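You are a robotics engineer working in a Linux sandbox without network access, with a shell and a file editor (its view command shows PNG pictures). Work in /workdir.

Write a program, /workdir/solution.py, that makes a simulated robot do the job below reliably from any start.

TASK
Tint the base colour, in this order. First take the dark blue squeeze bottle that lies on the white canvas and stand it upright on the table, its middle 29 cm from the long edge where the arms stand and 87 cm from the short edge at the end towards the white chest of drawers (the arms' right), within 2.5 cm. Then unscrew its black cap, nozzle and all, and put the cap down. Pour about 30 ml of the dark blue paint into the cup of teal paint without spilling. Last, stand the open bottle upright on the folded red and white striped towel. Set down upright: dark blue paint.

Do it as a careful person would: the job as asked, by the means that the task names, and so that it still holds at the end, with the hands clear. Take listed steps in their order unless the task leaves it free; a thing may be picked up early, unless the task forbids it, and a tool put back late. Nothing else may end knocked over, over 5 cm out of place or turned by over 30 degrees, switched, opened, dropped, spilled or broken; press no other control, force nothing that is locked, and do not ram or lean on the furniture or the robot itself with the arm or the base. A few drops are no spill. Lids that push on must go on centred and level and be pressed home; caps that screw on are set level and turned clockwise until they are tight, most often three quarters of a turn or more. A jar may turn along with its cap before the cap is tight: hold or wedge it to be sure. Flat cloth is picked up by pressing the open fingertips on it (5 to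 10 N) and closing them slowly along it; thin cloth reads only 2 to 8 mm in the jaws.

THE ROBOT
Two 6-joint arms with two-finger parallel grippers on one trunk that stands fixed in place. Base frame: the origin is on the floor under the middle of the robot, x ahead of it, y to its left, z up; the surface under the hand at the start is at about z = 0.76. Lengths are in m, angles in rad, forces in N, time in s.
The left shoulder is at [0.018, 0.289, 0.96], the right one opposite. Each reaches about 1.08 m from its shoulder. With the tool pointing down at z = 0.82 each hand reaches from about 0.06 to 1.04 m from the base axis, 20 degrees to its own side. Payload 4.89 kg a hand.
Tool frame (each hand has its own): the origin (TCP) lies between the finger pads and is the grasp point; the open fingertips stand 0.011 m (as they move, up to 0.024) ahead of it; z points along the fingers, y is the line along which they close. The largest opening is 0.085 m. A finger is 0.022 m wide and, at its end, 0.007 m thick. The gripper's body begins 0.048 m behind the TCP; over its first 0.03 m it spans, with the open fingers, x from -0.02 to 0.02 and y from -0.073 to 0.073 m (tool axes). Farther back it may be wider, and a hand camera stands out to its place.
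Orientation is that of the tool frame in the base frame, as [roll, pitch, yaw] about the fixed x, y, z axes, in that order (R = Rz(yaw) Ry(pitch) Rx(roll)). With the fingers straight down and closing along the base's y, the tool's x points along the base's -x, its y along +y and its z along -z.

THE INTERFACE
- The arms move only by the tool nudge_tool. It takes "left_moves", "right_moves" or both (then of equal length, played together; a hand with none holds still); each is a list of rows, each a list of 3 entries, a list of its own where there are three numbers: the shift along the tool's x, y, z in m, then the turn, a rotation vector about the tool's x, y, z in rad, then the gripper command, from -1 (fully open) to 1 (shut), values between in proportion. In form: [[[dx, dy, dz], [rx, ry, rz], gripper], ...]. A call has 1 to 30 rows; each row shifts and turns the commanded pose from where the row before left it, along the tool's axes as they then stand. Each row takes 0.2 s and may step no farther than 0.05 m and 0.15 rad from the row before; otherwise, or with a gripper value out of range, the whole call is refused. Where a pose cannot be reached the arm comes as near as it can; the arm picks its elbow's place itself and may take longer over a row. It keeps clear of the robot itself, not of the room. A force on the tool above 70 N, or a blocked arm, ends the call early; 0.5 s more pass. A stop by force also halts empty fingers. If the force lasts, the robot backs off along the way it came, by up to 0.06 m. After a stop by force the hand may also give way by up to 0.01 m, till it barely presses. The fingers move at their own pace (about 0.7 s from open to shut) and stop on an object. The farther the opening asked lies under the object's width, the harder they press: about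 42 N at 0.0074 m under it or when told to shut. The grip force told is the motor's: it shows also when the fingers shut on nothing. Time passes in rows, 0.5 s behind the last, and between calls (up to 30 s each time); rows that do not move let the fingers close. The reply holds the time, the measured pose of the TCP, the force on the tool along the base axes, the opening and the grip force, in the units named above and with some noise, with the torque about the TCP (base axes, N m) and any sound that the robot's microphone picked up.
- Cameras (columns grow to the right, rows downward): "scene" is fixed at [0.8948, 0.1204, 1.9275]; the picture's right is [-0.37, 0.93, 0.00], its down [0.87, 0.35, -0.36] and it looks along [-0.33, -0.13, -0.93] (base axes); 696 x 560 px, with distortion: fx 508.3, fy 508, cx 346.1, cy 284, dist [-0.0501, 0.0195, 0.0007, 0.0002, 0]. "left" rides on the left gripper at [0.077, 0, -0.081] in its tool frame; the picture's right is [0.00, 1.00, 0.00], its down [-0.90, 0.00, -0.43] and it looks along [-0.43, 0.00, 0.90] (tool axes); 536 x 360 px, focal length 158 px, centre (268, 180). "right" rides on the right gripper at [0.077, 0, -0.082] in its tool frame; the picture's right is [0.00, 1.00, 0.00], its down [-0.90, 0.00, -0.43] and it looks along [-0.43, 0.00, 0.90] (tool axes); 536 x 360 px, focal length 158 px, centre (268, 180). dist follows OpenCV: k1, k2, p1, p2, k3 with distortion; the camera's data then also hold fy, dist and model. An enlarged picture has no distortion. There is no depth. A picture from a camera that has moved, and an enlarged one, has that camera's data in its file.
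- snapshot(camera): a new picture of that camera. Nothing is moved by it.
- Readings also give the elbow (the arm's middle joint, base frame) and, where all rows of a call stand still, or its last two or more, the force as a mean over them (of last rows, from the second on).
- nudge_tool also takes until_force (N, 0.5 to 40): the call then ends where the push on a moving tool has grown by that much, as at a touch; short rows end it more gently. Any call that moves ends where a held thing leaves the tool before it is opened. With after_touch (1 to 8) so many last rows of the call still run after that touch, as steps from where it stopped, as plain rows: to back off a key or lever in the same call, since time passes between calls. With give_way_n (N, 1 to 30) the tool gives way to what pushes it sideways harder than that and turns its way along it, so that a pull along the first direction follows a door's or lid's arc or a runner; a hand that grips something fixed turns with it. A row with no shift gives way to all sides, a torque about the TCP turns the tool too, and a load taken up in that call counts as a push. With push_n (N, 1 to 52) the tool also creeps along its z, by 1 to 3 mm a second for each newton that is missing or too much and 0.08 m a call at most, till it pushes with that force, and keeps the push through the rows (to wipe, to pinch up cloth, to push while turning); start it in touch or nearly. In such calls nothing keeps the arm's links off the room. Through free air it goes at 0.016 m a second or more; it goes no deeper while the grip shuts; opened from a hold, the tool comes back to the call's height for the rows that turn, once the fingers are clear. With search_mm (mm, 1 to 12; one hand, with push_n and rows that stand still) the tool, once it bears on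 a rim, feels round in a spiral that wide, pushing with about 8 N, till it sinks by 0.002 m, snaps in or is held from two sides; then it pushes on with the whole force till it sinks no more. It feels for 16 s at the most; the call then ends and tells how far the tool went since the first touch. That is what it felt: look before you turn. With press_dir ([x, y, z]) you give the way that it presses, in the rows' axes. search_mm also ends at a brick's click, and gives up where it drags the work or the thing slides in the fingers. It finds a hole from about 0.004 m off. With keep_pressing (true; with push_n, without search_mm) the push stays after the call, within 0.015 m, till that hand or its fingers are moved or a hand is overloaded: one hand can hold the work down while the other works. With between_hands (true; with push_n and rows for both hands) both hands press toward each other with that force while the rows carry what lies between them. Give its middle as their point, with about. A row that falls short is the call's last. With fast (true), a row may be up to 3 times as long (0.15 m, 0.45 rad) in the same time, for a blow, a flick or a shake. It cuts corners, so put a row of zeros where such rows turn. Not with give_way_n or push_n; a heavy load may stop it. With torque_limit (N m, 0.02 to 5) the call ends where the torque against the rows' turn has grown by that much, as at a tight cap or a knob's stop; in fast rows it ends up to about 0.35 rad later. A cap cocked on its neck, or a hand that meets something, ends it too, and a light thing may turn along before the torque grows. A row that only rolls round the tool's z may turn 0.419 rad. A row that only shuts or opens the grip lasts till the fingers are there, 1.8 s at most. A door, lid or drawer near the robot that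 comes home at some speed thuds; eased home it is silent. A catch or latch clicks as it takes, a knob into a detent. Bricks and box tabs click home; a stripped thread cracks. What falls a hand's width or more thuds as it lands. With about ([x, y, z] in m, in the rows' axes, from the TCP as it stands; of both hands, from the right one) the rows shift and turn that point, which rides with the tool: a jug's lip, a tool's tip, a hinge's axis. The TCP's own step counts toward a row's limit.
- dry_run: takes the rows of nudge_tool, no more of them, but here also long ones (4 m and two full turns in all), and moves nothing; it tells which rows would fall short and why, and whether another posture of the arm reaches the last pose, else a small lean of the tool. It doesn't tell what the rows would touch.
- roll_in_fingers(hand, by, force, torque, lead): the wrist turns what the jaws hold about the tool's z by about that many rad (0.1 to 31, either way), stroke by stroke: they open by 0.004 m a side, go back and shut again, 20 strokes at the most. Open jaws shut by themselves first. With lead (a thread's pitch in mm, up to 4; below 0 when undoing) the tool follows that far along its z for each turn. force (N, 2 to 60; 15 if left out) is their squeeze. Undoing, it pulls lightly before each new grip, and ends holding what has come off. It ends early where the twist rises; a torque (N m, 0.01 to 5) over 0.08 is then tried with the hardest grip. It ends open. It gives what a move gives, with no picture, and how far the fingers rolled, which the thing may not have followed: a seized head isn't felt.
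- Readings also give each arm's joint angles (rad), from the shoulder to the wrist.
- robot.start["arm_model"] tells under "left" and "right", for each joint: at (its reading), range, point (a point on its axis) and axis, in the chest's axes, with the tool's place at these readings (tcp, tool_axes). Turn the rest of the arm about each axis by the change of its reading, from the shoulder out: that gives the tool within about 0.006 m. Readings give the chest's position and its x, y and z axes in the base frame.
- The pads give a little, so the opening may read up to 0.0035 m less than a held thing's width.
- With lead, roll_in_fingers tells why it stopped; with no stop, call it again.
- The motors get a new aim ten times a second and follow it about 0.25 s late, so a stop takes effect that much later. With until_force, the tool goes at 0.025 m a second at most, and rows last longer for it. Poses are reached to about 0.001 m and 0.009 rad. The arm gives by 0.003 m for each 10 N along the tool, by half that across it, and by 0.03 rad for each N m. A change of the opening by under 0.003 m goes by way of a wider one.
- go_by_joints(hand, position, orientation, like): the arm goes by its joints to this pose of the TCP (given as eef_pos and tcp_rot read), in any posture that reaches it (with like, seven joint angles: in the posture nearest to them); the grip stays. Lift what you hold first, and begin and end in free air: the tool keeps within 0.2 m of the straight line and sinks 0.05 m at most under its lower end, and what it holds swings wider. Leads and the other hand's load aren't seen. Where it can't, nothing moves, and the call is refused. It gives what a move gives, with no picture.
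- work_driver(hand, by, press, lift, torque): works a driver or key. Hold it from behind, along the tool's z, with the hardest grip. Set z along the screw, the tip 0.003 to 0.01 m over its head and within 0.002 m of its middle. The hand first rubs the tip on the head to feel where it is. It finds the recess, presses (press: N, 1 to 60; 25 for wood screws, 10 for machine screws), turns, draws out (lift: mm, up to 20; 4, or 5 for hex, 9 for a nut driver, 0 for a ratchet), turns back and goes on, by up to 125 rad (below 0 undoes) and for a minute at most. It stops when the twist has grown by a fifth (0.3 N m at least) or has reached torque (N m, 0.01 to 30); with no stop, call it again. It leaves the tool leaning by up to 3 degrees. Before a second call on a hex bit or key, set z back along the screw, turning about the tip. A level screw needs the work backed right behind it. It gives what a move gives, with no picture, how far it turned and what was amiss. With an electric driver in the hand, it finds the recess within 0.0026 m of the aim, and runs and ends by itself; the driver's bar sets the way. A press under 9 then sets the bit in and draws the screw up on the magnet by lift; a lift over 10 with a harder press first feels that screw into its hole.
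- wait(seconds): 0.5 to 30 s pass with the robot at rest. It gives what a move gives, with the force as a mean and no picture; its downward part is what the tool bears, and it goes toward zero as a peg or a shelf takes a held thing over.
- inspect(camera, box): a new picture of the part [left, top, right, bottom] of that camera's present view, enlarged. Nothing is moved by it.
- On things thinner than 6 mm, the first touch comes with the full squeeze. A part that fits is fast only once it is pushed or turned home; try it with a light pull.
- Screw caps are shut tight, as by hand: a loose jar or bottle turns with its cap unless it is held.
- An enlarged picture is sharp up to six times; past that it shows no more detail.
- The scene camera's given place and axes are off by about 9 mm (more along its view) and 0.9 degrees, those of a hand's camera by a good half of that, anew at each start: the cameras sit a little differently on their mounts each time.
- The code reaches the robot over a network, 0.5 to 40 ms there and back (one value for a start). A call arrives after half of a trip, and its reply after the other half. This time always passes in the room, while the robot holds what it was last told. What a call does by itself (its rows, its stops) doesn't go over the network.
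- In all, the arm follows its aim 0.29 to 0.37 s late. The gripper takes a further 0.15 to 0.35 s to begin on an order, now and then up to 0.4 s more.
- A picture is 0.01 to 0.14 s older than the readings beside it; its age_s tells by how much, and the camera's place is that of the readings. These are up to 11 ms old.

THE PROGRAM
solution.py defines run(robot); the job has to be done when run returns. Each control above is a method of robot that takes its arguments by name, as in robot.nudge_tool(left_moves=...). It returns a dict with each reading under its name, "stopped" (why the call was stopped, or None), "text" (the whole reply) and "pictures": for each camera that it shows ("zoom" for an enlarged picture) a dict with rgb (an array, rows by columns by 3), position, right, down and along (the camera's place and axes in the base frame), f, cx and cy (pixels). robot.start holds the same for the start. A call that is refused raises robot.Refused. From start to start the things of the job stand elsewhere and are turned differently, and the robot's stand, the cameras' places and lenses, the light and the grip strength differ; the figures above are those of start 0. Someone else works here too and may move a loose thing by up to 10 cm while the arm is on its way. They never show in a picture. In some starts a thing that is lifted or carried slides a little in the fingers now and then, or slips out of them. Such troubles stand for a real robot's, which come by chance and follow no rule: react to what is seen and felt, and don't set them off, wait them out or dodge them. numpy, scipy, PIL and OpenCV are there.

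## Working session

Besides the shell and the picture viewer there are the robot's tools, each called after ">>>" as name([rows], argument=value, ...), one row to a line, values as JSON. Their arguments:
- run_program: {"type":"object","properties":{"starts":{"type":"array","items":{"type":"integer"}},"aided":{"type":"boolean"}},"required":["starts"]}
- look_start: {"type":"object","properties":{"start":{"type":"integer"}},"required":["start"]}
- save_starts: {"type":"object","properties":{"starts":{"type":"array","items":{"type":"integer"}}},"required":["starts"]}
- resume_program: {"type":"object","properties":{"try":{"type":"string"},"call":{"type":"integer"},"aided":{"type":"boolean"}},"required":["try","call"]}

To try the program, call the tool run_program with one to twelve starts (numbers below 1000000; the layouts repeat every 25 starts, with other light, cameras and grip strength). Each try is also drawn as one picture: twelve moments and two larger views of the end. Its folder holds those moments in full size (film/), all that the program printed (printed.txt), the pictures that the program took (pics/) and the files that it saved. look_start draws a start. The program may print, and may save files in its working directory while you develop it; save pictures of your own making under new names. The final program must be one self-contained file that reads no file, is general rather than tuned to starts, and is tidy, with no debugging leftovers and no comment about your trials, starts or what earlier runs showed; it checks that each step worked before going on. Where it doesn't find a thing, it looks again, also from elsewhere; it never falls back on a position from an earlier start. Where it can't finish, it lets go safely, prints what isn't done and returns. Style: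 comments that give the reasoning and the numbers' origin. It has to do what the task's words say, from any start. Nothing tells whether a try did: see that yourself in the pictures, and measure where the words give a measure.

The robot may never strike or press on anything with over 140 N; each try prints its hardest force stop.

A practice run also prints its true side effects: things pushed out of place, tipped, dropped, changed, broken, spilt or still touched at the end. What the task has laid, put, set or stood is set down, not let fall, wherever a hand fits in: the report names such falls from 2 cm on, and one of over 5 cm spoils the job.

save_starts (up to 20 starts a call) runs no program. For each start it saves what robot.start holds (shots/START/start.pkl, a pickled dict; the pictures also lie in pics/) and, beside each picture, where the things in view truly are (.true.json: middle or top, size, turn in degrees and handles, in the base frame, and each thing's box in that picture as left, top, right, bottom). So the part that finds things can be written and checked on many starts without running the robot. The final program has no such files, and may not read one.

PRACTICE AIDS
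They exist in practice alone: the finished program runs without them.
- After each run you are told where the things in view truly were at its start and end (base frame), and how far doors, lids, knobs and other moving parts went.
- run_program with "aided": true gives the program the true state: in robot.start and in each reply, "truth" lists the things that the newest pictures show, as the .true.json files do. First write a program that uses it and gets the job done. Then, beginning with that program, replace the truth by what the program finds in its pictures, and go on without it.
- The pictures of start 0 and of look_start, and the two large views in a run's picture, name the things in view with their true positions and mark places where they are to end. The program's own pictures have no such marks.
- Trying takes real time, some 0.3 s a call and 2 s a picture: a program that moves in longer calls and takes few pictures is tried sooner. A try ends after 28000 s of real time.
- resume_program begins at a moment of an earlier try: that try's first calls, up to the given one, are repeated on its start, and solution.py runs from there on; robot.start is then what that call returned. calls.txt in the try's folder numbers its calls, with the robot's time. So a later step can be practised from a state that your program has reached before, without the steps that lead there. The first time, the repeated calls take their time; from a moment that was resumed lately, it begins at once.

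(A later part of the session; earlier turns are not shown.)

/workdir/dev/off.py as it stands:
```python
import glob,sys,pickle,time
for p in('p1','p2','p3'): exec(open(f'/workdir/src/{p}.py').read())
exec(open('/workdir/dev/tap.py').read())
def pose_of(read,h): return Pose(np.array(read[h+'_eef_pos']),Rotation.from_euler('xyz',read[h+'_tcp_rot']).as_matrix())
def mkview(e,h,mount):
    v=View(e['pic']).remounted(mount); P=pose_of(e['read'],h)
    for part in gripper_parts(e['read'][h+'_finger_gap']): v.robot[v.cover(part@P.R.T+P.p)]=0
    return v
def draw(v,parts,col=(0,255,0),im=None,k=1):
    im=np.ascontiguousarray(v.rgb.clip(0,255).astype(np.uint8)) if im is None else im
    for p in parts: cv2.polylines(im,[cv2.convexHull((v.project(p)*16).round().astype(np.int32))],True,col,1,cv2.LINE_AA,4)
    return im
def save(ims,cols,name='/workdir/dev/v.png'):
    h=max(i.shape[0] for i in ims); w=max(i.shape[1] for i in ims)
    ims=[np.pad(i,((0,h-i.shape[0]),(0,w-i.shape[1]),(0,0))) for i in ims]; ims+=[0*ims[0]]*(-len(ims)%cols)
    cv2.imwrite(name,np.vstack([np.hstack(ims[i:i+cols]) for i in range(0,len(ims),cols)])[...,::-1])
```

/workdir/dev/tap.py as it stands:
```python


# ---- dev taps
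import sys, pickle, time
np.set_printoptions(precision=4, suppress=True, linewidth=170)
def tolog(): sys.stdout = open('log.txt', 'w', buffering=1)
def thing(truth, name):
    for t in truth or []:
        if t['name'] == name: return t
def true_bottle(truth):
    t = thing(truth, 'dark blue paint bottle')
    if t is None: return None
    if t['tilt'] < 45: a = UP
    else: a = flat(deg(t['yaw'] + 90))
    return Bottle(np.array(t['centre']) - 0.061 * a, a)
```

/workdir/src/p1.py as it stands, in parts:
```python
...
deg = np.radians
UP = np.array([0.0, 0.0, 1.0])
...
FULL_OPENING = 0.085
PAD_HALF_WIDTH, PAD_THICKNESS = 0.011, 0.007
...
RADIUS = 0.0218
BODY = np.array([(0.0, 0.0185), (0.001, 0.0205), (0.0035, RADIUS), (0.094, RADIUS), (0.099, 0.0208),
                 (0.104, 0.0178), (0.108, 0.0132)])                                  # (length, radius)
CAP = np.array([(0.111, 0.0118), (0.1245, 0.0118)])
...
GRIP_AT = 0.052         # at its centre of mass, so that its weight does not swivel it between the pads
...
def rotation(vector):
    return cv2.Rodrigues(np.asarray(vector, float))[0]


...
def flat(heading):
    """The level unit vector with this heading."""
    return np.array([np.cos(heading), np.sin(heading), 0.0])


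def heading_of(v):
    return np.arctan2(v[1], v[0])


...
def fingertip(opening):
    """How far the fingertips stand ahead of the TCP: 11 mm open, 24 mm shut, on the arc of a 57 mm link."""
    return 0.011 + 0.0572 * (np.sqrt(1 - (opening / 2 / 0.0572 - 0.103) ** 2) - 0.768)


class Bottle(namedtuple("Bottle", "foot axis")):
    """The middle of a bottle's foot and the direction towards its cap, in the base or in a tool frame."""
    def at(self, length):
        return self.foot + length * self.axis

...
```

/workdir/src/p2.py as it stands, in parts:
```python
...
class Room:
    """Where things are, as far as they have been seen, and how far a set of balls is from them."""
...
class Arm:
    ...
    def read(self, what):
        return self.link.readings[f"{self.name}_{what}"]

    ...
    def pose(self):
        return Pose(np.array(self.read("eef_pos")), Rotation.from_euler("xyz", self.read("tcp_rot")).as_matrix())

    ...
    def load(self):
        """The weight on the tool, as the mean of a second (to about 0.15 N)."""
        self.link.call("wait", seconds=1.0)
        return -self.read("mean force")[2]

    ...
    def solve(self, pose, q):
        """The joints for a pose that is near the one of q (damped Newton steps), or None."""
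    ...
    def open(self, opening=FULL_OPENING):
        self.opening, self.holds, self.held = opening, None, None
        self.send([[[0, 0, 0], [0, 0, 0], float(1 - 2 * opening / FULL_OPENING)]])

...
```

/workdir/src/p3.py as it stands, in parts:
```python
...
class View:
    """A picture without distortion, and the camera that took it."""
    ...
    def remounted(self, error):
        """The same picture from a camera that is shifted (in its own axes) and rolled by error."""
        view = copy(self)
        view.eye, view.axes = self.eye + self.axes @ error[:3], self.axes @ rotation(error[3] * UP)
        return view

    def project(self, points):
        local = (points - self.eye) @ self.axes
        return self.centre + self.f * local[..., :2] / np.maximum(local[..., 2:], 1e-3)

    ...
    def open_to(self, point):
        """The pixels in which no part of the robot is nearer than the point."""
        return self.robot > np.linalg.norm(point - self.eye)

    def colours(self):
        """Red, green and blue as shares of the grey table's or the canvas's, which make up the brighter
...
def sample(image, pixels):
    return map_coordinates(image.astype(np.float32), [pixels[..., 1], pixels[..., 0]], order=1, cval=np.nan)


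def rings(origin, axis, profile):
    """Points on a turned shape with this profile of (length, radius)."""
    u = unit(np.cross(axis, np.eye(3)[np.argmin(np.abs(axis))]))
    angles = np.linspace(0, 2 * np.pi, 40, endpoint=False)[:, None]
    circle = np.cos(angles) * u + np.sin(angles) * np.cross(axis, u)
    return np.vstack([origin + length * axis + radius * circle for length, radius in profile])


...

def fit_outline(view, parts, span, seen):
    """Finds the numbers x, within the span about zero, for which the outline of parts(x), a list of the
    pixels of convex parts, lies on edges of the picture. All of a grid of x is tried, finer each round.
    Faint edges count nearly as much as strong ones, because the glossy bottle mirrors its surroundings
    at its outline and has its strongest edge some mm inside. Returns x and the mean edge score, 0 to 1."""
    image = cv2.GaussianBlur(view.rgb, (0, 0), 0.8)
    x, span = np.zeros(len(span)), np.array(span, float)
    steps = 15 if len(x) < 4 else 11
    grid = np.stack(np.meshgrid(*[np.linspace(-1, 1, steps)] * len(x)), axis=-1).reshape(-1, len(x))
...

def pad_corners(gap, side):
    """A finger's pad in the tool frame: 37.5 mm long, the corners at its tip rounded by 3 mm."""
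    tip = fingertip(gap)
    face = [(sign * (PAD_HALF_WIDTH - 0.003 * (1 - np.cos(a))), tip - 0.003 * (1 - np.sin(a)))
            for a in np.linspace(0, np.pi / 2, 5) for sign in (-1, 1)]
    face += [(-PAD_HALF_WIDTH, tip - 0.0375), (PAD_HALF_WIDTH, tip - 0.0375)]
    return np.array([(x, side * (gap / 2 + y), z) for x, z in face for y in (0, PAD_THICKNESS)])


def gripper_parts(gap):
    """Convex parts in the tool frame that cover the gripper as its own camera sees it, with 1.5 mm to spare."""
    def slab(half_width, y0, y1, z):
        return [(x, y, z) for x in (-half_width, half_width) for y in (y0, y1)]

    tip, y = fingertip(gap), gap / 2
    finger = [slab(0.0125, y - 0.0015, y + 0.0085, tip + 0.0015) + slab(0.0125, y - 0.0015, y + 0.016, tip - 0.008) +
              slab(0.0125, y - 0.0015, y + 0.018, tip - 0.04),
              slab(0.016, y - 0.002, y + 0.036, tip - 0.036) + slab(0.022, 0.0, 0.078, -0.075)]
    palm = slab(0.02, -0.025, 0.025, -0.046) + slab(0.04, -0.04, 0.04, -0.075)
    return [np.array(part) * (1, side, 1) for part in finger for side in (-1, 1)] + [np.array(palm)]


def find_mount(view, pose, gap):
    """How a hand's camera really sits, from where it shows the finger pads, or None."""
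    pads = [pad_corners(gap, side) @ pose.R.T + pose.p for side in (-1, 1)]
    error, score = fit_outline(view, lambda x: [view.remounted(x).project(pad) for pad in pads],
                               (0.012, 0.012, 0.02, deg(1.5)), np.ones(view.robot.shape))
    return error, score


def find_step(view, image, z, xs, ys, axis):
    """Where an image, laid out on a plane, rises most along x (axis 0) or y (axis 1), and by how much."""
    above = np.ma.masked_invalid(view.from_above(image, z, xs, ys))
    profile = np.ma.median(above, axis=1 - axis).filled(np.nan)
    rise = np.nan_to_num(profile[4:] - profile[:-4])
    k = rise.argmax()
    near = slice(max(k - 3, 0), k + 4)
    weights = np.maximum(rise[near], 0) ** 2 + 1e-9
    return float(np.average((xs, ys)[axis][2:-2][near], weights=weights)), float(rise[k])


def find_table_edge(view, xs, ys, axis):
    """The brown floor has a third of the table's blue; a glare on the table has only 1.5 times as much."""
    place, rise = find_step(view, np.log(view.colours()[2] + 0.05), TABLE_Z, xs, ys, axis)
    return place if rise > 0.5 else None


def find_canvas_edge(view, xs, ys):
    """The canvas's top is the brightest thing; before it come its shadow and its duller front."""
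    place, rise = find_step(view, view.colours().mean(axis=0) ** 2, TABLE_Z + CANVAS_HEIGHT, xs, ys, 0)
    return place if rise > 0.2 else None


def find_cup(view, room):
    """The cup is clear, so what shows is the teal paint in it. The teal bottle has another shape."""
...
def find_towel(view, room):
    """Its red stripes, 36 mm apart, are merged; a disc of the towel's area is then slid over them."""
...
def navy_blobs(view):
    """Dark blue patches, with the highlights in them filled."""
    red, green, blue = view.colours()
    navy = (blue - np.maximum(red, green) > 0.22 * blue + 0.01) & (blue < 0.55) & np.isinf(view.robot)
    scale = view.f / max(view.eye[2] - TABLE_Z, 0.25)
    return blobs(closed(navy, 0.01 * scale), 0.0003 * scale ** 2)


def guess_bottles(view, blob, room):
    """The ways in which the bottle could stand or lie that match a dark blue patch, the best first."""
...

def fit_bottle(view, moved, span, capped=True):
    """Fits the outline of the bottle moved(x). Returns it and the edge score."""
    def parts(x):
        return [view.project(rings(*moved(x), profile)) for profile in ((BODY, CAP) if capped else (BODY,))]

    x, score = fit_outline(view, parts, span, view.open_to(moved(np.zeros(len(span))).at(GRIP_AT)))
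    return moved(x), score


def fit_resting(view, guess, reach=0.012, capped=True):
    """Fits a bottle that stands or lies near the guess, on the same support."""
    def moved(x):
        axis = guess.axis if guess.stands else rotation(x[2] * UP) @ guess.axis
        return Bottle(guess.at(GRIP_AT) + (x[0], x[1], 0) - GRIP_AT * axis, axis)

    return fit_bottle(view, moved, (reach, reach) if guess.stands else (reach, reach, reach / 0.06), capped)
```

View /workdir/dev/v.png

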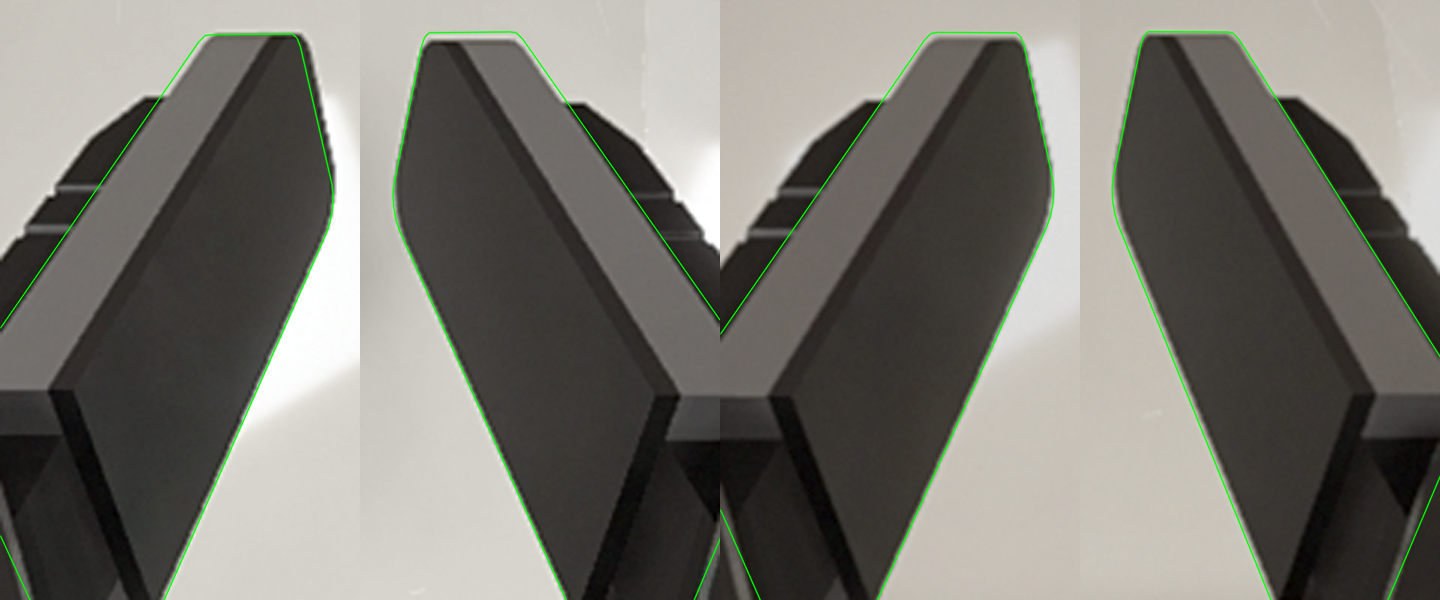

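```bash
cd /workdir && python3 - <<'E'
s=open('/workdir/src/p3.py').read()
a=s.index("def fit_outline"); b=s.index("def pad_corners")
s=s[:a]+'''def outline(parts, x, span, seen):
    """Pixels along the joint outline of parts(x), a list of the pixels of convex parts; their outward
    normals; and how far each moves along its normal when a number of x changes by its span."""
    now, moved = parts(x), [parts(x + 0.1 * change) for change in np.diag(span)]
    hulls = [cv2.convexHull(part.astype(np.float32), returnPoints=False).ravel() for part in now]
    found = []
    for k, hull in enumerate(hulls):
        hull = np.r_[hull, hull[0]]
        way = np.r_[0, np.cumsum(np.linalg.norm(np.diff(now[k][hull], axis=0), axis=1))]
        spots = np.arange(0, way[-1], max(3.0, way[-1] / 300))

        def along(pixels, ahead=0):
            return np.column_stack([np.interp((spots + ahead) % way[-1], way, c) for c in pixels[k][hull].T])

        points, tangents = along(now), along(now, 1) - along(now, -1)
        normals = tangents[:, ::-1] * (1, -1) / np.linalg.norm(tangents, axis=1, keepdims=True)
        rates = [10 * ((along(pixels) - points) * normals).sum(axis=1) for pixels in moved]
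        keep = sample(seen, points) > 0.5
        for other in set(range(len(now))) - {k}:
            polygon = now[other][hulls[other]].astype(np.float32)
            keep &= [cv2.pointPolygonTest(polygon, tuple(point), False) < 0 for point in points.tolist()]
        found.append(np.column_stack([points, normals, *rates])[keep])
    return np.split(np.vstack(found), [2, 4], axis=1)


def edges_across(image, points, normals, reach):
    """How much of an edge there is at each pixel of a line across each point, from 0 to 1. Faint edges
    count nearly as much as strong ones, because the glossy bottle mirrors its surroundings at its outline
    and has its strongest edge some mm inside. An edge that is darker outside counts half."""
    lines = points[:, None] + np.arange(-reach, reach + 1)[:, None] * normals[:, None]
    sideways = 1.5 * normals[:, None, ::-1] * (1, -1)
    profiles = np.stack([sum(sample(channel, lines + k * sideways) for k in (-1, 0, 1)) / 3
                         for channel in np.moveaxis(image, 2, 0)], axis=-1)
    rise = np.nan_to_num(np.gradient(profiles, axis=1))
    steep = np.linalg.norm(rise, axis=2)
    grain = 0.03 * (np.nan_to_num(profiles).mean(axis=2) + 40)
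    edges = steep ** 2 / (maximum_filter1d(steep, 5, axis=1) ** 2 + grain ** 2)
    return edges * np.where(rise.sum(axis=2) > 0, 1.0, 0.5)


def fit_outline(image, seen, parts, span):
    """Finds the numbers x, within the span about zero, that put the outline of parts(x) on edges of the
    image: by trying all of a grid, finer each round, and pulling the best of it onto the edges near it.
    Returns x and the mean edge score."""
    image = np.where(seen[..., None], cv2.GaussianBlur(image, (0, 0), 0.8), np.nan)
    x, span, score = np.zeros(len(span)), np.array(span, float), 0.0
    steps = 15 if len(x) < 4 else 11
    grid = np.stack(np.meshgrid(*[np.linspace(-1, 1, steps)] * len(x)), axis=-1).reshape(-1, len(x))
    for _ in range(4):
        points, normals, rates = outline(parts, x, span, seen)
        if len(points) < 20:
            return x, 0.0
        reach = int(min(np.abs(rates).sum(axis=1).max(), 120)) + 5
        offsets, rows = np.arange(-reach, reach + 1), np.arange(len(points))
        edges = edges_across(image, points, normals, reach)
        blur = max(0.7, np.abs(rates).mean(axis=0).max() / steps)
        tried = np.clip(reach + grid @ rates.T, 0, 2 * reach).round().astype(int)
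        best = grid[gaussian_filter1d(edges, blur, axis=1)[rows, tried].sum(axis=1).argmax()]
        for _ in range(25):
            off = offsets - (rates @ best)[:, None]
            near = edges * np.exp(-0.5 * (off / blur) ** 2) / (2.5 * blur)
            best = best + np.linalg.solve(rates.T @ (near.sum(axis=1)[:, None] * rates) + np.eye(len(x)),
                                          rates.T @ (near * off).sum(axis=1))
        x, span, score = x + span * best, 0.35 * span, float(near.sum(axis=1).mean())
    return x, score


'''+s[b:]
s=s.replace('''    error, score = fit_outline(view, lambda x: [view.remounted(x).project(pad) for pad in pads],
                               (0.012, 0.012, 0.012, deg(1.5)), np.ones(view.robot.shape))''','XX')
a=s.index("def find_mount"); b=s.index("def find_step")
s=s[:a]+'''def find_mount(view, pose, gap):
    """How a hand's camera really sits, from where it shows the black finger pads against the table."""
    pads = [pad_corners(gap, side) @ pose.R.T + pose.p for side in (-1, 1)]
    silhouette = np.clip(view.colours().max(axis=0), 0.5, 0.65)[..., None].repeat(3, axis=2) * 1000 - 500
    error, score = fit_outline(silhouette, np.isinf(view.robot),
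                               lambda x: [view.remounted(x).project(pad) for pad in pads],
                               (0.012, 0.012, 0.02, deg(1.5)))
    return error, score


'''+s[b:]
s=s.replace("x, score = fit_outline(view, parts, span, view.open_to(moved(np.zeros(len(span))).at(GRIP_AT)))","x, score = fit_outline(view.rgb, view.open_to(moved(np.zeros(len(span))).at(GRIP_AT)), parts, span)")
open('/workdir/src/p3.py','w').write(s)
E
cat > dev/t2.py <<'E'
exec(open('/workdir/dev/off.py').read())
from scipy.optimize import least_squares
D=[]
for n in range(2,14):
    d=pickle.load(open(f'runs/013_start{n}/data.pkl','rb'))
    for h in('left','right'):
        e=d[h+'_fing']; v=View(e['pic']); P=pose_of(e['read'],h); g=e['read'][h+'_finger_gap']; t=time.time()
        m,s=find_mount(v,P,g); print(n,h,g,(m[:3]*1000).round(1),np.degrees(m[3]).round(2),round(s,2),round(time.time()-t,2))
        sil=v.colours().max(0); obs=[]
        for k in(-1,1):
            pts,nr,_=outline(lambda x:[v.remounted(m).project(pad_corners(g,k)@P.R.T+P.p)],np.zeros(1),[1.],np.ones(sil.shape))
            o=np.arange(-4,4.01,.1); pr=sample(sil,pts[:,None]+o[:,None]*nr[:,None]); ok=(pr[:,0]<0.5)&(pr[:,-1]>0.75)&(pr[:,-1]<1.15)
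            j=np.argmax(pr>((pr[:,:1]+pr[:,-1:])/2),1); obs.append((pts+o[j][:,None]*nr)[ok])
        D.append((v,P,g,m,obs))
def pad(gap,side,s):
    hw,th,rho,tilt,L=s; tip=fingertip(gap)
    face=[(sg*(hw-rho*(1-np.cos(a))),tip-rho*(1-np.sin(a))) for a in np.linspace(0,np.pi/2,5) for sg in(-1,1)]+[(-hw,tip-L),(hw,tip-L)]
    return np.array([(x,side*(gap/2+y+tilt*(z-tip+0.019)),z) for x,z in face for y in(0,th)])
def res1(Di,x,s):
    v,P,g,m,obs=Di; w=copy(v); w.eye=v.eye+v.axes@x[:3]; w.axes=v.axes@rotation(x[3:]); r=[]
    for k,o in zip((-1,1),obs):
        uv=w.project(pad(g,k,s)@P.R.T+P.p); H=uv[cv2.convexHull(uv.astype(np.float32),returnPoints=False).ravel()]
        T=np.roll(H,-1,0)-H; N=T[:,::-1]*(1,-1)/np.linalg.norm(T,axis=1,keepdims=True); r.append((o@N.T-(H*N).sum(1)).max(1))
    return np.r_[np.concatenate(r)*0.3,x[:3]/0.005*.3,x[3:]/0.005*.3]
from scipy.sparse import lil_matrix
X0=np.r_[0.011,0.007,0.003,0,0.0375,np.concatenate([np.r_[d[3][:3],0,0,d[3][3]] for d in D])]
f=lambda X:np.concatenate([res1(d,X[5+6*i:11+6*i],X[:5]) for i,d in enumerate(D)])
ns=[len(res1(d,np.zeros(6),X0[:5])) for d in D]; S=lil_matrix((sum(ns),len(X0))); S[:,:5]=1; c=np.r_[0,np.cumsum(ns)]
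for i in range(len(D)): S[c[i]:c[i+1],5+6*i:11+6*i]=1
r=least_squares(f,X0,jac_sparsity=S,x_scale=1e-3,loss='soft_l1',f_scale=0.15,diff_step=None,max_nfev=40)
print(r.x[:5],np.std(r.fun)/.3,np.median(np.abs(r.fun))/.3); Z=r.x[5:].reshape(-1,6); print((Z*1000).round(1)); print(Z.mean(0),Z.std(0))
E
python3 dev/t2.py
```

```text
2 left 0.0853 [ 2.5 -5.8  2.8] -0.02 0.35 0.29
2 right 0.0855 [ 0.8 -0.5  5.4] 0.18 0.38 0.22
3 left 0.0852 [-0.3  3.8  3.8] 0.26 0.32 0.22
3 right 0.0853 [ 1.3  0.1 -0.5] 0.05 0.34 0.21
4 left 0.085 [ 2.8  0.1 -7.4] -0.01 0.35 0.2
4 right 0.0854 [ 2.  -3.5  3.6] 0.01 0.35 0.22
5 left 0.0852 [ 6.2 -2.3  8.1] -0.13 0.4 0.21
5 right 0.085 [-1.3  0.6 -3.7] 0.78 0.35 0.21
6 left 0.0851 [ 2.2 -0.3 -2.8] 0.39 0.34 0.21
6 right 0.0854 [ 2.9  0.  -6.1] -0.34 0.34 0.2
7 left 0.0853 [-0.3  6.6  5.6] -0.26 0.36 0.21
7 right 0.0848 [1.7 3.9 2. ] -0.05 0.34 0.21
8 left 0.0854 [-2.  -5.2 -5.3] 0.36 0.32 0.21
8 right 0.0849 [-4.4 -0.3  0.1] -0.44 0.35 0.21
9 left 0.0851 [-2.2  4.1 -4.5] 0.53 0.33 0.21
9 right 0.0854 [-1.   1.9  1.1] -0.06 0.34 0.23
10 left 0.0853 [-1.3  4.6  8.8] -0.58 0.35 0.21
10 right 0.0852 [  3.9   0.3 -15.6] 0.27 0.34 0.24
11 left 0.0853 [-3.   0.4 -1.2] -0.26 0.34 0.22
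11 right 0.0852 [-7.   0.9 -1.5] -0.11 0.39 0.2
12 left 0.0853 [-3.  -1.2  8.6] -0.04 0.4 0.22
12 right 0.085 [-0.9 10.8 -5. ] -0.37 0.35 0.22
13 left 0.0851 [-0.4 -2.6 -0.2] -0.35 0.27 0.22
13 right 0.0852 [-0.7 -3.2  1.2] 0.12 0.34 0.22
[0.011  0.0065 0.0048 0.0003 0.0373] 0.6936182885207964 0.09374307600398257
[[  2.8  -5.6   2.5   4.   -1.1   1.4]
 [  0.5  -0.6   5.3   1.6   1.8   1.9]
 [ -0.2   4.2   3.5   5.5  -0.8   3.8]
 [  0.4   0.1  -0.7   1.    6.1  -2.4]
 [  3.    0.2  -7.6   3.3  -0.9   0.5]
 [  2.   -3.6   3.3  -1.1  -1.   -0.9]
 [  5.8  -2.7   8.1  -2.7   2.7  -3.9]
 [ -2.2   0.5  -3.6  -1.8   4.4   8.4]
 [  1.4  -0.2  -3.1   3.4   5.3   3. ]
 [  2.3   0.   -6.6  -3.9   4.7  -7.1]
 [ -0.1   6.4   5.5  -0.5  -1.3  -3.7]
 [  1.4   3.3   2.   -4.6   2.1  -2.5]
 [ -2.4  -4.8  -6.3   1.3   2.8   3.8]
 [ -2.6  -0.5   0.    0.3 -12.1   0. ]
 [ -2.4   3.8  -4.4  -1.4   1.1   8.6]
 [ -0.4   1.1   1.3  -7.5  -4.    1.4]
 [ -0.1   4.7   8.   -1.1  -5.1  -1.1]
 [  3.4   0.2 -15.8   0.4   3.4   3. ]
 [ -1.9   0.4  -1.4   1.   -7.1  -0.1]
 [ -5.2  -0.   -1.3  -8.  -11.7   6.3]
 [ -2.8  -0.7   8.1   7.7  -1.1   0.3]
 [ -0.1  10.8  -5.2   1.5  -5.5  -2.9]
 [ -0.7  -1.6  -1.5   4.6   4.   -4.1]
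 [ -1.1  -2.7   0.5   0.1   2.4   0.5]]
[ 0.      0.0005 -0.0004  0.0001 -0.0005  0.0006] [0.0024 0.0035 0.0056 0.0037 0.0049 0.0038]
```

```bash
cd /workdir && python3 - <<'E'
s=open('/workdir/src/p3.py').read()
a=s.index("def pad_corners"); b=s.index("def gripper_parts")
s=s[:a]+'''def pad_corners(side):
    """An open finger's pad in the tool frame: 37.3 mm long, 6.5 mm thick, its corners rounded by 4.8 mm."""
    tip = fingertip(FULL_OPENING)
    face = [(PAD_HALF_WIDTH - 0.0048 * (1 - np.cos(a)), tip - 0.0048 * (1 - np.sin(a)))
            for a in np.linspace(0, np.pi / 2, 5)] + [(PAD_HALF_WIDTH, tip - 0.0373)]
    return np.array([(sign * x, side * (FULL_OPENING / 2 + y), z)
                     for x, z in face for sign in (-1, 1) for y in (0, 0.0065)])


'''+s[b:]
s=s.replace("def find_mount(view, pose, gap):","def find_mount(view, pose):").replace("pad_corners(gap, side) @","pad_corners(side) @")
open('/workdir/src/p3.py','w').write(s)
E
cat > dev/t3.py <<'E'
exec(open('/workdir/dev/off.py').read())
ims=[]
for n in range(2,14):
    d=pickle.load(open(f'runs/013_start{n}/data.pkl','rb')); M={}; sc=[]
    for h in('left','right'):
        e=d[h+'_fing']; M[h],s=find_mount(View(e['pic']),pose_of(e['read'],h)); sc.append(round(s,2))
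    V={k:mkview(e,'left' if k.startswith('left') else 'right',M['left' if k.startswith('left') else 'right']) for k,e in d.items() if k not in('start','scene')}; V['scene']=View(d['scene']['pic'])
    T=d['start']['truth']; mid=thing(T,'table middle')['top']; cup=np.array(thing(T,'paint cup')['centre']); tow=np.array(thing(T,'folded tea towel')['centre']); tb=true_bottle(T)
    room=Room(); mm=lambda a:None if a is None else np.round(np.array(a)*1000,1)
    le=[find_table_edge(V[k],np.arange(0.2,0.6,0.002),V[k].eye[1]+np.arange(-.2,.2,.01),0) for k in('left_A','right_A','left_B','right_B')]
    room.long_edge=le[1]
    se=[find_table_edge(V[k],room.long_edge+np.arange(0.02,0.2,0.01),np.arange(-1.15,-0.55,0.002),1) for k in('short',)]
    room.short_edge=se[0]
    room.canvas_edge=find_canvas_edge(V['row'],room.long_edge+np.arange(.3,.6,.002),room.short_edge+.87+np.arange(-.3,.3,.01))
    print(n,sc,'long',[None if x is None else mm(x-mid[0]+.33) for x in le],'short',mm(se[0]-mid[1]+.92),'canvas',mm(room.canvas_edge-mid[0]))
    print('   cup',[(k,round(r[0],2),mm(r[1]-cup)[:2]) for k in('right_A','right_B','left_B','short','row','scene') for r in[find_cup(V[k],room)] if r])
    print('   tow',[(k,round(r[0],2),mm(r[1]-tow)[:2]) for k in('left_A','left_B','right_B','short','scene') for r in[find_towel(V[k],room)] if r])
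    o=[]
    for k in('row','scene'):
        t=time.time(); B=navy_blobs(V[k]); G=sorted([g for b in B for g in guess_bottles(V[k],b,room)],key=lambda g:-g[0])
        o.append((k,len(B),[(round(m,2),mm(b.at(.05)-tb.at(.05))[:2],'up' if b.stands else round(np.degrees(heading_of(b.axis)))) for m,b in G[:2]],round(time.time()-t,2)))
    print('   ',o); o=[]
    for k in('row','rowzoom','pre'):
        g=Bottle(tb.foot+np.r_[np.random.uniform(-.007,.007,2),0],rotation(UP*np.random.uniform(-.05,.05))@tb.axis); t=time.time()
        b,s=fit_resting(V[k],g); s2=fit_resting(V[k],Bottle(g.at(.105),-g.axis))[1]; o.append((k,round(s,2),round(s2,2),mm(b.at(.061)-tb.at(.061))[:2],round(np.degrees(heading_of(b.axis)),1),round(time.time()-t,2)))
        if n in(2,3,4,7) and k!='row': ims.append(draw(V[k],[rings(*b,BODY),rings(*b,CAP)]))
    print('   ',o)
save(ims,4)
E
python3 dev/t3.py | sed 's/array//g; s/np.float64//g'
```

```text
2 [0.4, 0.43] long [(7.3), (7.8), (10.8), (10.6)] short 6.4 canvas 95.5
   cup [('right_A', (0.71), ([12.1,  2.5])), ('right_B', (0.94), ([ 1.1, -0.6])), ('left_B', (0.85), ([4.7, 1.6])), ('short', (0.66), ([-0.5, -0.9])), ('scene', (0.96), ([25. ,  2.4]))]
   tow [('left_A', 0.55, ([-0.6,  1.9])), ('left_B', 0.56, ([4. , 1.2])), ('right_B', 0.41, ([-4.6,  0.9])), ('scene', 0.56, ([23.3, -9.3]))]
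    [('row', 2, [((0.69), ([16.5,  1. ]), 0), ((0.68), ([18.7,  0.9]), 180)], 0.25), ('scene', 2, [((0.4), ([-14. ,   3.4]), 'up')], 0.47)]
    [('row', 0.61, 0.55, ([0.6, 4.3]), (-5.0), 0.03), ('rowzoom', 0.55, 0.46, ([2.1, 1.4]), (-1.9), 0.11), ('pre', 0.38, 0.38, ([-0.1,  9.4]), (-11.9), 0.1)]
3 [0.38, 0.42] long [(9.2), (8.1), None, None] short 5.7 canvas 94.4
   cup [('right_A', (0.76), ([-1.8,  5.1])), ('right_B', (0.71), ([-27.2,  24.9])), ('left_B', (0.83), ([ 0.4, -2. ])), ('short', (0.84), ([ 5.3, -8.9])), ('scene', (0.78), ([ 7.4, 18.7]))]
   tow [('left_A', 0.57, ([5.1, 0. ])), ('left_B', 0.6, ([ 3.6, -1.9])), ('scene', 0.67, ([ 0.7, 18.2]))]
    [('row', 2, [((0.57), ([19.1, -0.5]), 180), ((0.56), ([15.1, -0.5]), 0)], 0.24), ('scene', 4, [((0.51), ([ 5.5, 21.3]), 0), ((0.51), ([-13. ,  27.2]), 'up')], 0.83)]
    [('row', 0.62, 0.63, ([8.5, 9.4]), (-1.1), 0.03), ('rowzoom', 0.43, 0.48, ([7.9, 2.8]), (-1.0), 0.1), ('pre', 0.42, 0.42, ([-7.1, -4.4]), (-2.2), 0.08)]
4 [0.4, 0.43] long [(7.3), (5.2), (10.4), (7.0)] short 8.1 canvas 92.7
   cup [('right_A', (0.9), ([-1. , -1.3])), ('right_B', (0.74), ([-7. , -4.1])), ('short', (0.63), ([-4.7, 17.9])), ('scene', (0.66), ([-18.9,  -9.5]))]
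   tow [('left_A', 0.51, ([-0.1, -2.8])), ('left_B', 0.58, ([ 3.2, -0.9]))]
    [('row', 2, [((0.72), ([9. , 0.6]), 0), ((0.71), ([11.6,  0.6]), 180)], 0.24), ('scene', 1, [((0.64), ([ 4.5, -3.2]), 180), ((0.63), ([-1. , -3.2]), 0)], 0.24)]
    [('row', 0.63, 0.56, ([-2.8,  5.2]), (-7.3), 0.03), ('rowzoom', 0.5, 0.46, ([-2.5,  2.9]), (-4.3), 0.1), ('pre', 0.4, 0.39, ([-2.4,  4.2]), (-9.0), 0.09)]
5 [0.51, 0.45] long [(4.5), (5.3), (5.8), (6.6)] short 5.5 canvas 93.9
   cup [('right_A', (0.77), ([7.4, 3. ])), ('right_B', (0.94), ([-0.7, -0.9])), ('left_B', (0.84), ([-1.9, -4.3])), ('short', (0.84), ([ 2.3, -3.7])), ('scene', (0.86), ([5.4, 9.5]))]
   tow [('left_A', 0.58, ([-3.7, -0.6])), ('left_B', 0.63, ([-1.3,  0.8])), ('right_B', 0.57, ([-4.7, -9.3]))]
    [('row', 1, [((0.74), ([7.4, 1.2]), 0), ((0.73), ([11. ,  1.3]), 180)], 0.12), ('scene', 1, [], 0.24)]
    [('row', 0.58, 0.61, ([-9.5, 10. ]), (-1.7), 0.03), ('rowzoom', 0.43, 0.45, ([6.3, 7.6]), (-2.3), 0.1), ('pre', 0.42, 0.39, ([-2.4,  5.9]), (-8.1), 0.08)]
6 [0.41, 0.44] long [(8.0), (5.8), (11.3), (-33.0)] short 6.1 canvas 93.0
   cup [('right_A', (0.89), ([-1.9, -3.6])), ('right_B', (0.8), ([-16.2,  -6.9])), ('short', (0.71), ([-4.3,  9.1]))]
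   tow [('left_A', 0.62, ([4.6, 2.9])), ('left_B', 0.62, ([3.8, 4.1])), ('right_B', 0.6, ([  3.4, -11.2])), ('scene', 0.63, ([  3.4, -23. ]))]
    [('row', 1, [((0.74), ([ 7. , -1.2]), 0), ((0.73), ([10.3, -1.2]), 180)], 0.12), ('scene', 4, [((0.52), ([  9.3, -11.4]), 180), ((0.51), ([  5.7, -11.3]), 0)], 0.81)]
    [('row', 0.59, 0.56, ([-2.1,  2.8]), (-4.4), 0.03), ('rowzoom', 0.56, 0.59, ([-1.5,  5.2]), (-1.9), 0.08), ('pre', 0.43, 0.39, ([-7.5,  5.2]), (-6.5), 0.09)]
7 [0.43, 0.4] long [(5.3), (6.9), (7.4), (8.6)] short 6.1 canvas 94.2
   cup [('right_A', (0.95), ([ 0.3, -0.2])), ('right_B', (0.95), ([0.7, 0.8])), ('left_B', (0.72), ([ 0.6, 10. ])), ('short', (0.72), ([ 1.8, 11.2])), ('scene', (0.72), ([-23. ,  -2.6]))]
   tow [('left_A', 0.51, ([2.3, 3.5])), ('left_B', 0.6, ([-1.1, -1.7])), ('scene', 0.38, ([-25.8,  -2.5]))]
    [('row', 1, [((0.73), ([8.3, 1.8]), 0), ((0.72), ([11.5,  1.6]), 180)], 0.12), ('scene', 1, [((0.54), ([-13. ,   6.9]), 0), ((0.54), ([-7.1,  6.9]), 180)], 0.23)]
    [('row', 0.61, 0.61, ([-4.2,  5.4]), (-7.7), 0.03), ('rowzoom', 0.52, 0.49, ([-0.9,  2.1]), (-3.9), 0.09), ('pre', 0.46, 0.39, ([-2. ,  1.4]), (-2.6), 0.09)]
8 [0.4, 0.41] long [(5.1), (5.8), (9.5), (8.7)] short 10.7 canvas 95.0
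   cup [('right_A', (0.96), ([-0.6,  3.1])), ('right_B', (0.94), ([0.8, 0.9])), ('left_B', (0.86), ([ 0.2, -1.5])), ('short', (0.81), ([-4.8, 14.3])), ('scene', (0.77), ([  1. , -10.9]))]
   tow [('left_A', 0.38, ([ 4.6, -3.1])), ('left_B', 0.54, ([-1.1,  2.8])), ('right_B', 0.67, ([-8.2, -4.3])), ('scene', 0.67, ([ 8.7, -7.8]))]
    [('row', 2, [((0.69), ([10.2,  1.3]), 0), ((0.67), ([13.8,  1.3]), 180)], 0.24), ('scene', 1, [((0.56), ([21.3, -1.1]), 180), ((0.56), ([15.5, -1. ]), 0)], 0.24)]
    [('row', 0.63, 0.56, ([-1.5,  5.7]), (-2.6), 0.03), ('rowzoom', 0.47, 0.54, ([14.1,  8. ]), (-0.5), 0.09), ('pre', 0.44, 0.4, ([-2.9,  1.2]), (-1.7), 0.08)]
9 [0.37, 0.43] long [(6.7), (3.3), (9.7), (4.3)] short 8.7 canvas 91.6
   cup [('right_A', (0.94), ([-1.8,  1.6])), ('right_B', (0.83), ([-15.8,   0.8])), ('left_B', (0.7), ([ 4.1, 12.3])), ('short', (0.78), ([-6.8, 12.4])), ('scene', (0.69), ([-13.6,   6.8]))]
   tow [('left_B', 0.47, ([-6.1,  6.7])), ('right_B', 0.68, ([-4.5, -6.8])), ('scene', 0.66, ([-2.7,  8.7]))]
    [('row', 2, [((0.72), ([6.7, 2.3]), 0), ((0.71), ([10. ,  2.2]), 180)], 0.24), ('scene', 1, [((0.57), ([-6. , 14.1]), 0), ((0.56), ([-0.5, 14.1]), 180)], 0.24)]
    [('row', 0.62, 0.57, ([-7. ,  6.8]), (-7.0), 0.03), ('rowzoom', 0.49, 0.46, ([-3.8,  5.7]), (-5.6), 0.09), ('pre', 0.39, 0.38, ([-2.9,  7.6]), (-8.6), 0.1)]
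10 [0.41, 0.42] long [(4.6), (5.1), (6.6), (6.8)] short 7.3 canvas 93.8
   cup [('right_A', (0.91), ([-0.7, -2.7])), ('right_B', (0.79), ([-6.5, -4.6])), ('short', (0.66), ([-3. , 14.3]))]
   tow [('left_B', 0.51, ([-1.,  7.])), ('right_B', 0.62, ([-1.5, -6.2])), ('scene', 0.68, ([22. , 25.5]))]
    [('row', 1, [((0.75), ([ 8.5, -0.9]), 0), ((0.73), ([11.9, -0.9]), 180)], 0.12), ('scene', 2, [], 0.43)]
    [('row', 0.56, 0.58, ([-8. ,  3.8]), (-3.8), 0.03), ('rowzoom', 0.53, 0.58, ([2.2, 5.8]), (-2.0), 0.09), ('pre', 0.42, 0.41, ([-6.3,  1.4]), (-2.5), 0.08)]
11 [0.41, 0.47] long [(7.8), (3.4), (10.6), (4.2)] short 11.4 canvas 92.4
   cup [('right_A', (0.75), ([ 1., -2.])), ('short', (0.69), ([-3.9, 16. ])), ('scene', (0.91), ([-10.4,  -3.4]))]
   tow [('left_A', 0.61, ([-0.3, -0.2])), ('left_B', 0.63, ([ 3.2, -2.2])), ('scene', 0.7, ([-8.6, -0.6]))]
    [('row', 1, [((0.75), ([9.9, 1.1]), 180), ((0.74), ([6.7, 1.5]), 0)], 0.13), ('scene', 1, [((0.48), ([-26.6,  -8.5]), 'up')], 0.24)]
    [('row', 0.63, 0.6, ([-3.7,  5.5]), (-2.9), 0.03), ('rowzoom', 0.47, 0.48, ([10. ,  8.1]), (-0.8), 0.1), ('pre', 0.39, 0.34, ([-8.1, 10.9]), (-13.1), 0.09)]
12 [0.46, 0.43] long [(9.6), (7.0), (13.7), (-27.0)] short 8.9 canvas 93.6
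   cup [('right_A', (0.94), ([-0.1,  1.8])), ('right_B', (0.95), ([1.1, 0.7])), ('left_B', (0.74), ([ 7.2, 11.5])), ('short', (0.74), ([-1.9, 14.5])), ('scene', (0.68), ([-5. , 13.2]))]
   tow [('left_A', 0.58, ([0.9, 1.7])), ('left_B', 0.58, ([4.7, 1.3])), ('right_B', 0.62, ([-2.6, -1.3])), ('scene', 0.43, ([10.6,  7.4]))]
    [('row', 1, [((0.73), ([8.4, 1.9]), 0), ((0.72), ([11.9,  1.8]), 180)], 0.12), ('scene', 1, [((0.64), ([ 7.1, 17. ]), 180), ((0.64), ([ 1.5, 17.1]), 0)], 0.23)]
    [('row', 0.61, 0.54, ([-5. ,  6.9]), (-7.0), 0.03), ('rowzoom', 0.5, 0.51, ([-1.3,  4.5]), (-4.0), 0.08), ('pre', 0.5, 0.4, ([0.4, 1.4]), (-2.0), 0.09)]
13 [0.37, 0.44] long [(7.1), (8.3), None, None] short 6.8 canvas 93.0
   cup [('right_A', (0.96), ([0.4, 0.1])), ('right_B', (0.76), ([-23.3,  -6. ])), ('short', (0.76), ([-1.9,  7.9]))]
   tow [('left_A', 0.56, ([-0.3, -4.7])), ('left_B', 0.58, ([ 3. , -4.8])), ('scene', 0.66, ([  2.9, -17. ]))]
    [('row', 2, [((0.75), ([7.1, 2.7]), 0), ((0.72), ([11.5,  2.7]), 180)], 0.23), ('scene', 4, [((0.57), ([ -9.6, -15.4]), 'up'), ((0.48), ([ 12.6, -13.2]), 180)], 0.82)]
    [('row', 0.57, 0.53, ([-0.1,  5.6]), (-8.5), 0.04), ('rowzoom', 0.43, 0.46, ([6.6, 3.2]), (1.0), 0.1), ('pre', 0.45, 0.36, ([-9.1, -2.6]), (-1.3), 0.1)]
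```

View /workdir/dev/v.png

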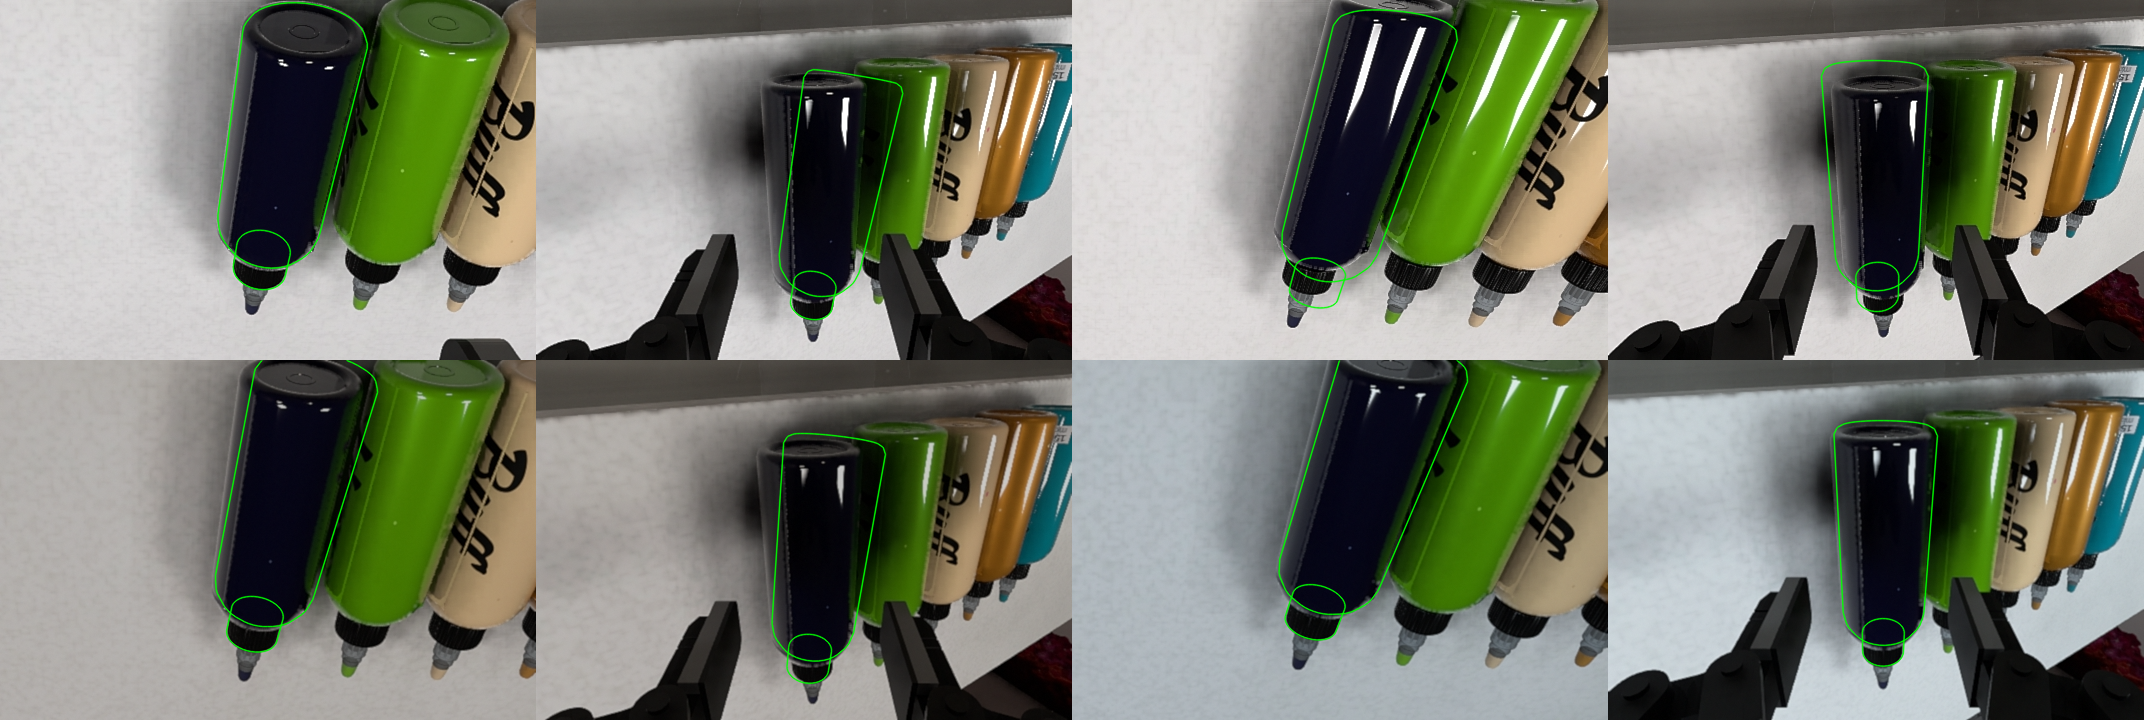

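```bash
cd /workdir && python3 - <<'E'
s=open('/workdir/src/p3.py').read()
s=s.replace('''    steep = np.linalg.norm(rise, axis=2)
    grain = 0.03 * (np.nan_to_num(profiles).mean(axis=2) + 40)
''','''    steep = np.linalg.norm(rise, axis=2)
    steep = np.maximum(steep - gaussian_filter1d(steep, SIG, axis=1), 0)        # soft shadows are no edges
    grain = GRAIN * (np.nan_to_num(profiles).mean(axis=2) + 40)
''')
s=s.replace("np.where(rise.sum(axis=2) > 0, 1.0, 0.5)","np.where(rise.sum(axis=2) > 0, 1.0, REV)")
s=s.replace("def fit_outline(image, seen, parts, span):","SIG,GRAIN,REV,CORE,RAISE=4,0.02,0.3,0.72,0.36\ndef fit_outline(image, seen, span, *shapes):")
s=s.replace("points, normals, rates = outline(parts, x, span, seen)","points, normals, rates = np.split(np.vstack([outline(parts, x, span, seen) for parts in shapes]), [2, 4], axis=1)")
s=s.replace("return np.split(np.vstack(found), [2, 4], axis=1)","return np.vstack(found)")
s=s.replace('''np.isinf(view.robot),
                               lambda x: [view.remounted(x).project(pad) for pad in pads],
                               (0.012, 0.012, 0.02, deg(1.5)))''','''np.isinf(view.robot), (0.012, 0.012, 0.02, deg(1.5)),
                               lambda x: [view.remounted(x).project(pad) for pad in pads])''')
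a=s.index("def fit_bottle"); b=s.index("def fit_resting")
s=s[:a]+'''def blue_core(bottle):
    """What looks blue of the bottle: towards its outline it mirrors what it rests on. Lying, the mirrored
    horizon runs 45 degrees from the line of sight, like the outline of a thinner bottle that lies higher."""
    if bottle.stands:
        return rings(*bottle, BODY * (1, 0.85))
    return rings(bottle.foot + RAISE * RADIUS * UP, bottle.axis, BODY * (1, CORE))


def fit_bottle(view, moved, span, capped=True):
    """Fits the outline of the bottle moved(x). Returns it and the edge score."""
    guess = moved(np.zeros(len(span)))
    shapes = [lambda x: [view.project(rings(*moved(x), profile)) for profile in ((BODY, CAP) if capped else (BODY,))]]
    if not guess.stands:
        shapes.append(lambda x: [view.project(blue_core(moved(x)))])
    x, score = fit_outline(view.rgb, view.open_to(guess.at(GRIP_AT)), span, *shapes)
    return moved(x), score


'''+s[b:]
open('/workdir/src/p3.py','w').write(s)
E
cat > dev/t4.py <<'E'
exec(open('/workdir/dev/off.py').read())
S=[]
for n in range(2,14):
    d=pickle.load(open(f'runs/013_start{n}/data.pkl','rb')); e=d['right_fing']; m,s=find_mount(View(e['pic']),pose_of(e['read'],'right'))
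    tb=true_bottle(d['start']['truth']); tb=Bottle(tb.at(.061)-.061*flat(deg(-1.6)),flat(deg(-1.6)))
    for k in('rowzoom','pre'): S.append((n,k,mkview(d[k],'right',m),tb))
def test(tag,show=False):
    np.random.seed(1); R={'rowzoom':[],'pre':[]}; ims=[]
    for n,k,v,tb in S:
        for i in range(2):
            g=Bottle(tb.foot+np.r_[np.random.uniform(-.006,.006,2),0],rotation(UP*np.random.uniform(-.05,.05))@tb.axis)
            b,s=fit_resting(v,g); s2=fit_resting(v,Bottle(g.at(.105),-g.axis))[1] if show else 0
            R[k].append(np.r_[(b.at(.052)-tb.at(.052))[:2]*1000,np.degrees(heading_of(b.axis))+1.6,s,s2])
        if n in(2,3,4,7): ims.append(draw(v,[rings(*b,BODY),rings(*b,CAP),blue_core(b)]))
    print(tag)
    for k,r in R.items(): r=np.array(r); print('  ',k,'mean',r.mean(0).round(2),'sd',r.std(0).round(2),'max',np.abs(r[:,:3]).max(0).round(1),'min gap',(r[:,3]-r[:,4]).min().round(2))
    if show: save(ims,4)
if __name__=='__main__':
    test('base',True)
    for SIG,GRAIN,REV,CORE,RAISE in((4,.04,.3,.72,.36),(4,.08,.3,.72,.36),(4,.04,0,.72,.36),(4,.04,.3,.75,.36),(4,.04,.3,.69,.36)): test((SIG,GRAIN,REV,CORE,RAISE))
E
python3 dev/t4.py
```

```text
base
   rowzoom mean [-1.66  0.59 -0.05  0.29  0.28] sd [1.61 0.74 0.88 0.03 0.02] max [3.9 1.9 1.7] min gap -0.02
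   pre mean [-0.45  1.33 -0.04  0.25  0.2 ] sd [3.25 4.35 0.58 0.02 0.01] max [ 8.  13.2  1.8] min gap 0.01
(4, 0.04, 0.3, 0.72, 0.36)
   rowzoom mean [-1.68  0.68 -0.15  0.27  0.  ] sd [1.61 0.82 0.78 0.02 0.  ] max [3.9 1.9 1.5] min gap 0.23
   pre mean [-0.28  1.57 -0.05  0.23  0.  ] sd [3.18 4.33 0.58 0.02 0.  ] max [ 8.  13.2  1.8] min gap 0.19
(4, 0.08, 0.3, 0.72, 0.36)
   rowzoom mean [-1.78  0.73 -0.22  0.22  0.  ] sd [1.61 0.81 0.84 0.02 0.  ] max [4.  1.9 2. ] min gap 0.18
   pre mean [-0.99  0.66 -0.06  0.19  0.  ] sd [2.21 2.88 0.49 0.02 0.  ] max [ 6.6 13.6  0.9] min gap 0.15
(4, 0.04, 0, 0.72, 0.36)
   rowzoom mean [-1.78  0.68 -0.12  0.25  0.  ] sd [1.72 0.81 0.74 0.02 0.  ] max [5.2 1.8 1.4] min gap 0.22
   pre mean [ 0.64  3.9  -0.03  0.2   0.  ] sd [4.29 6.16 0.45 0.02 0.  ] max [ 8.8 13.6  0.9] min gap 0.17
(4, 0.04, 0.3, 0.75, 0.36)
   rowzoom mean [-1.84  1.31 -0.66  0.27  0.  ] sd [1.71 0.84 0.83 0.04 0.  ] max [4.1 2.6 2.1] min gap 0.21
   pre mean [-0.08  2.8  -0.08  0.25  0.  ] sd [3.49 4.77 0.6  0.02 0.  ] max [ 9.2 13.   1.3] min gap 0.2
(4, 0.04, 0.3, 0.69, 0.36)
   rowzoom mean [-1.73  0.33  0.08  0.28  0.  ] sd [1.58 0.8  0.75 0.03 0.  ] max [4.  1.4 1.2] min gap 0.25
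   pre mean [-1.71 -0.5   0.32  0.25  0.  ] sd [0.91 0.92 0.63 0.01 0.  ] max [2.8 1.8 1.3] min gap 0.22
```

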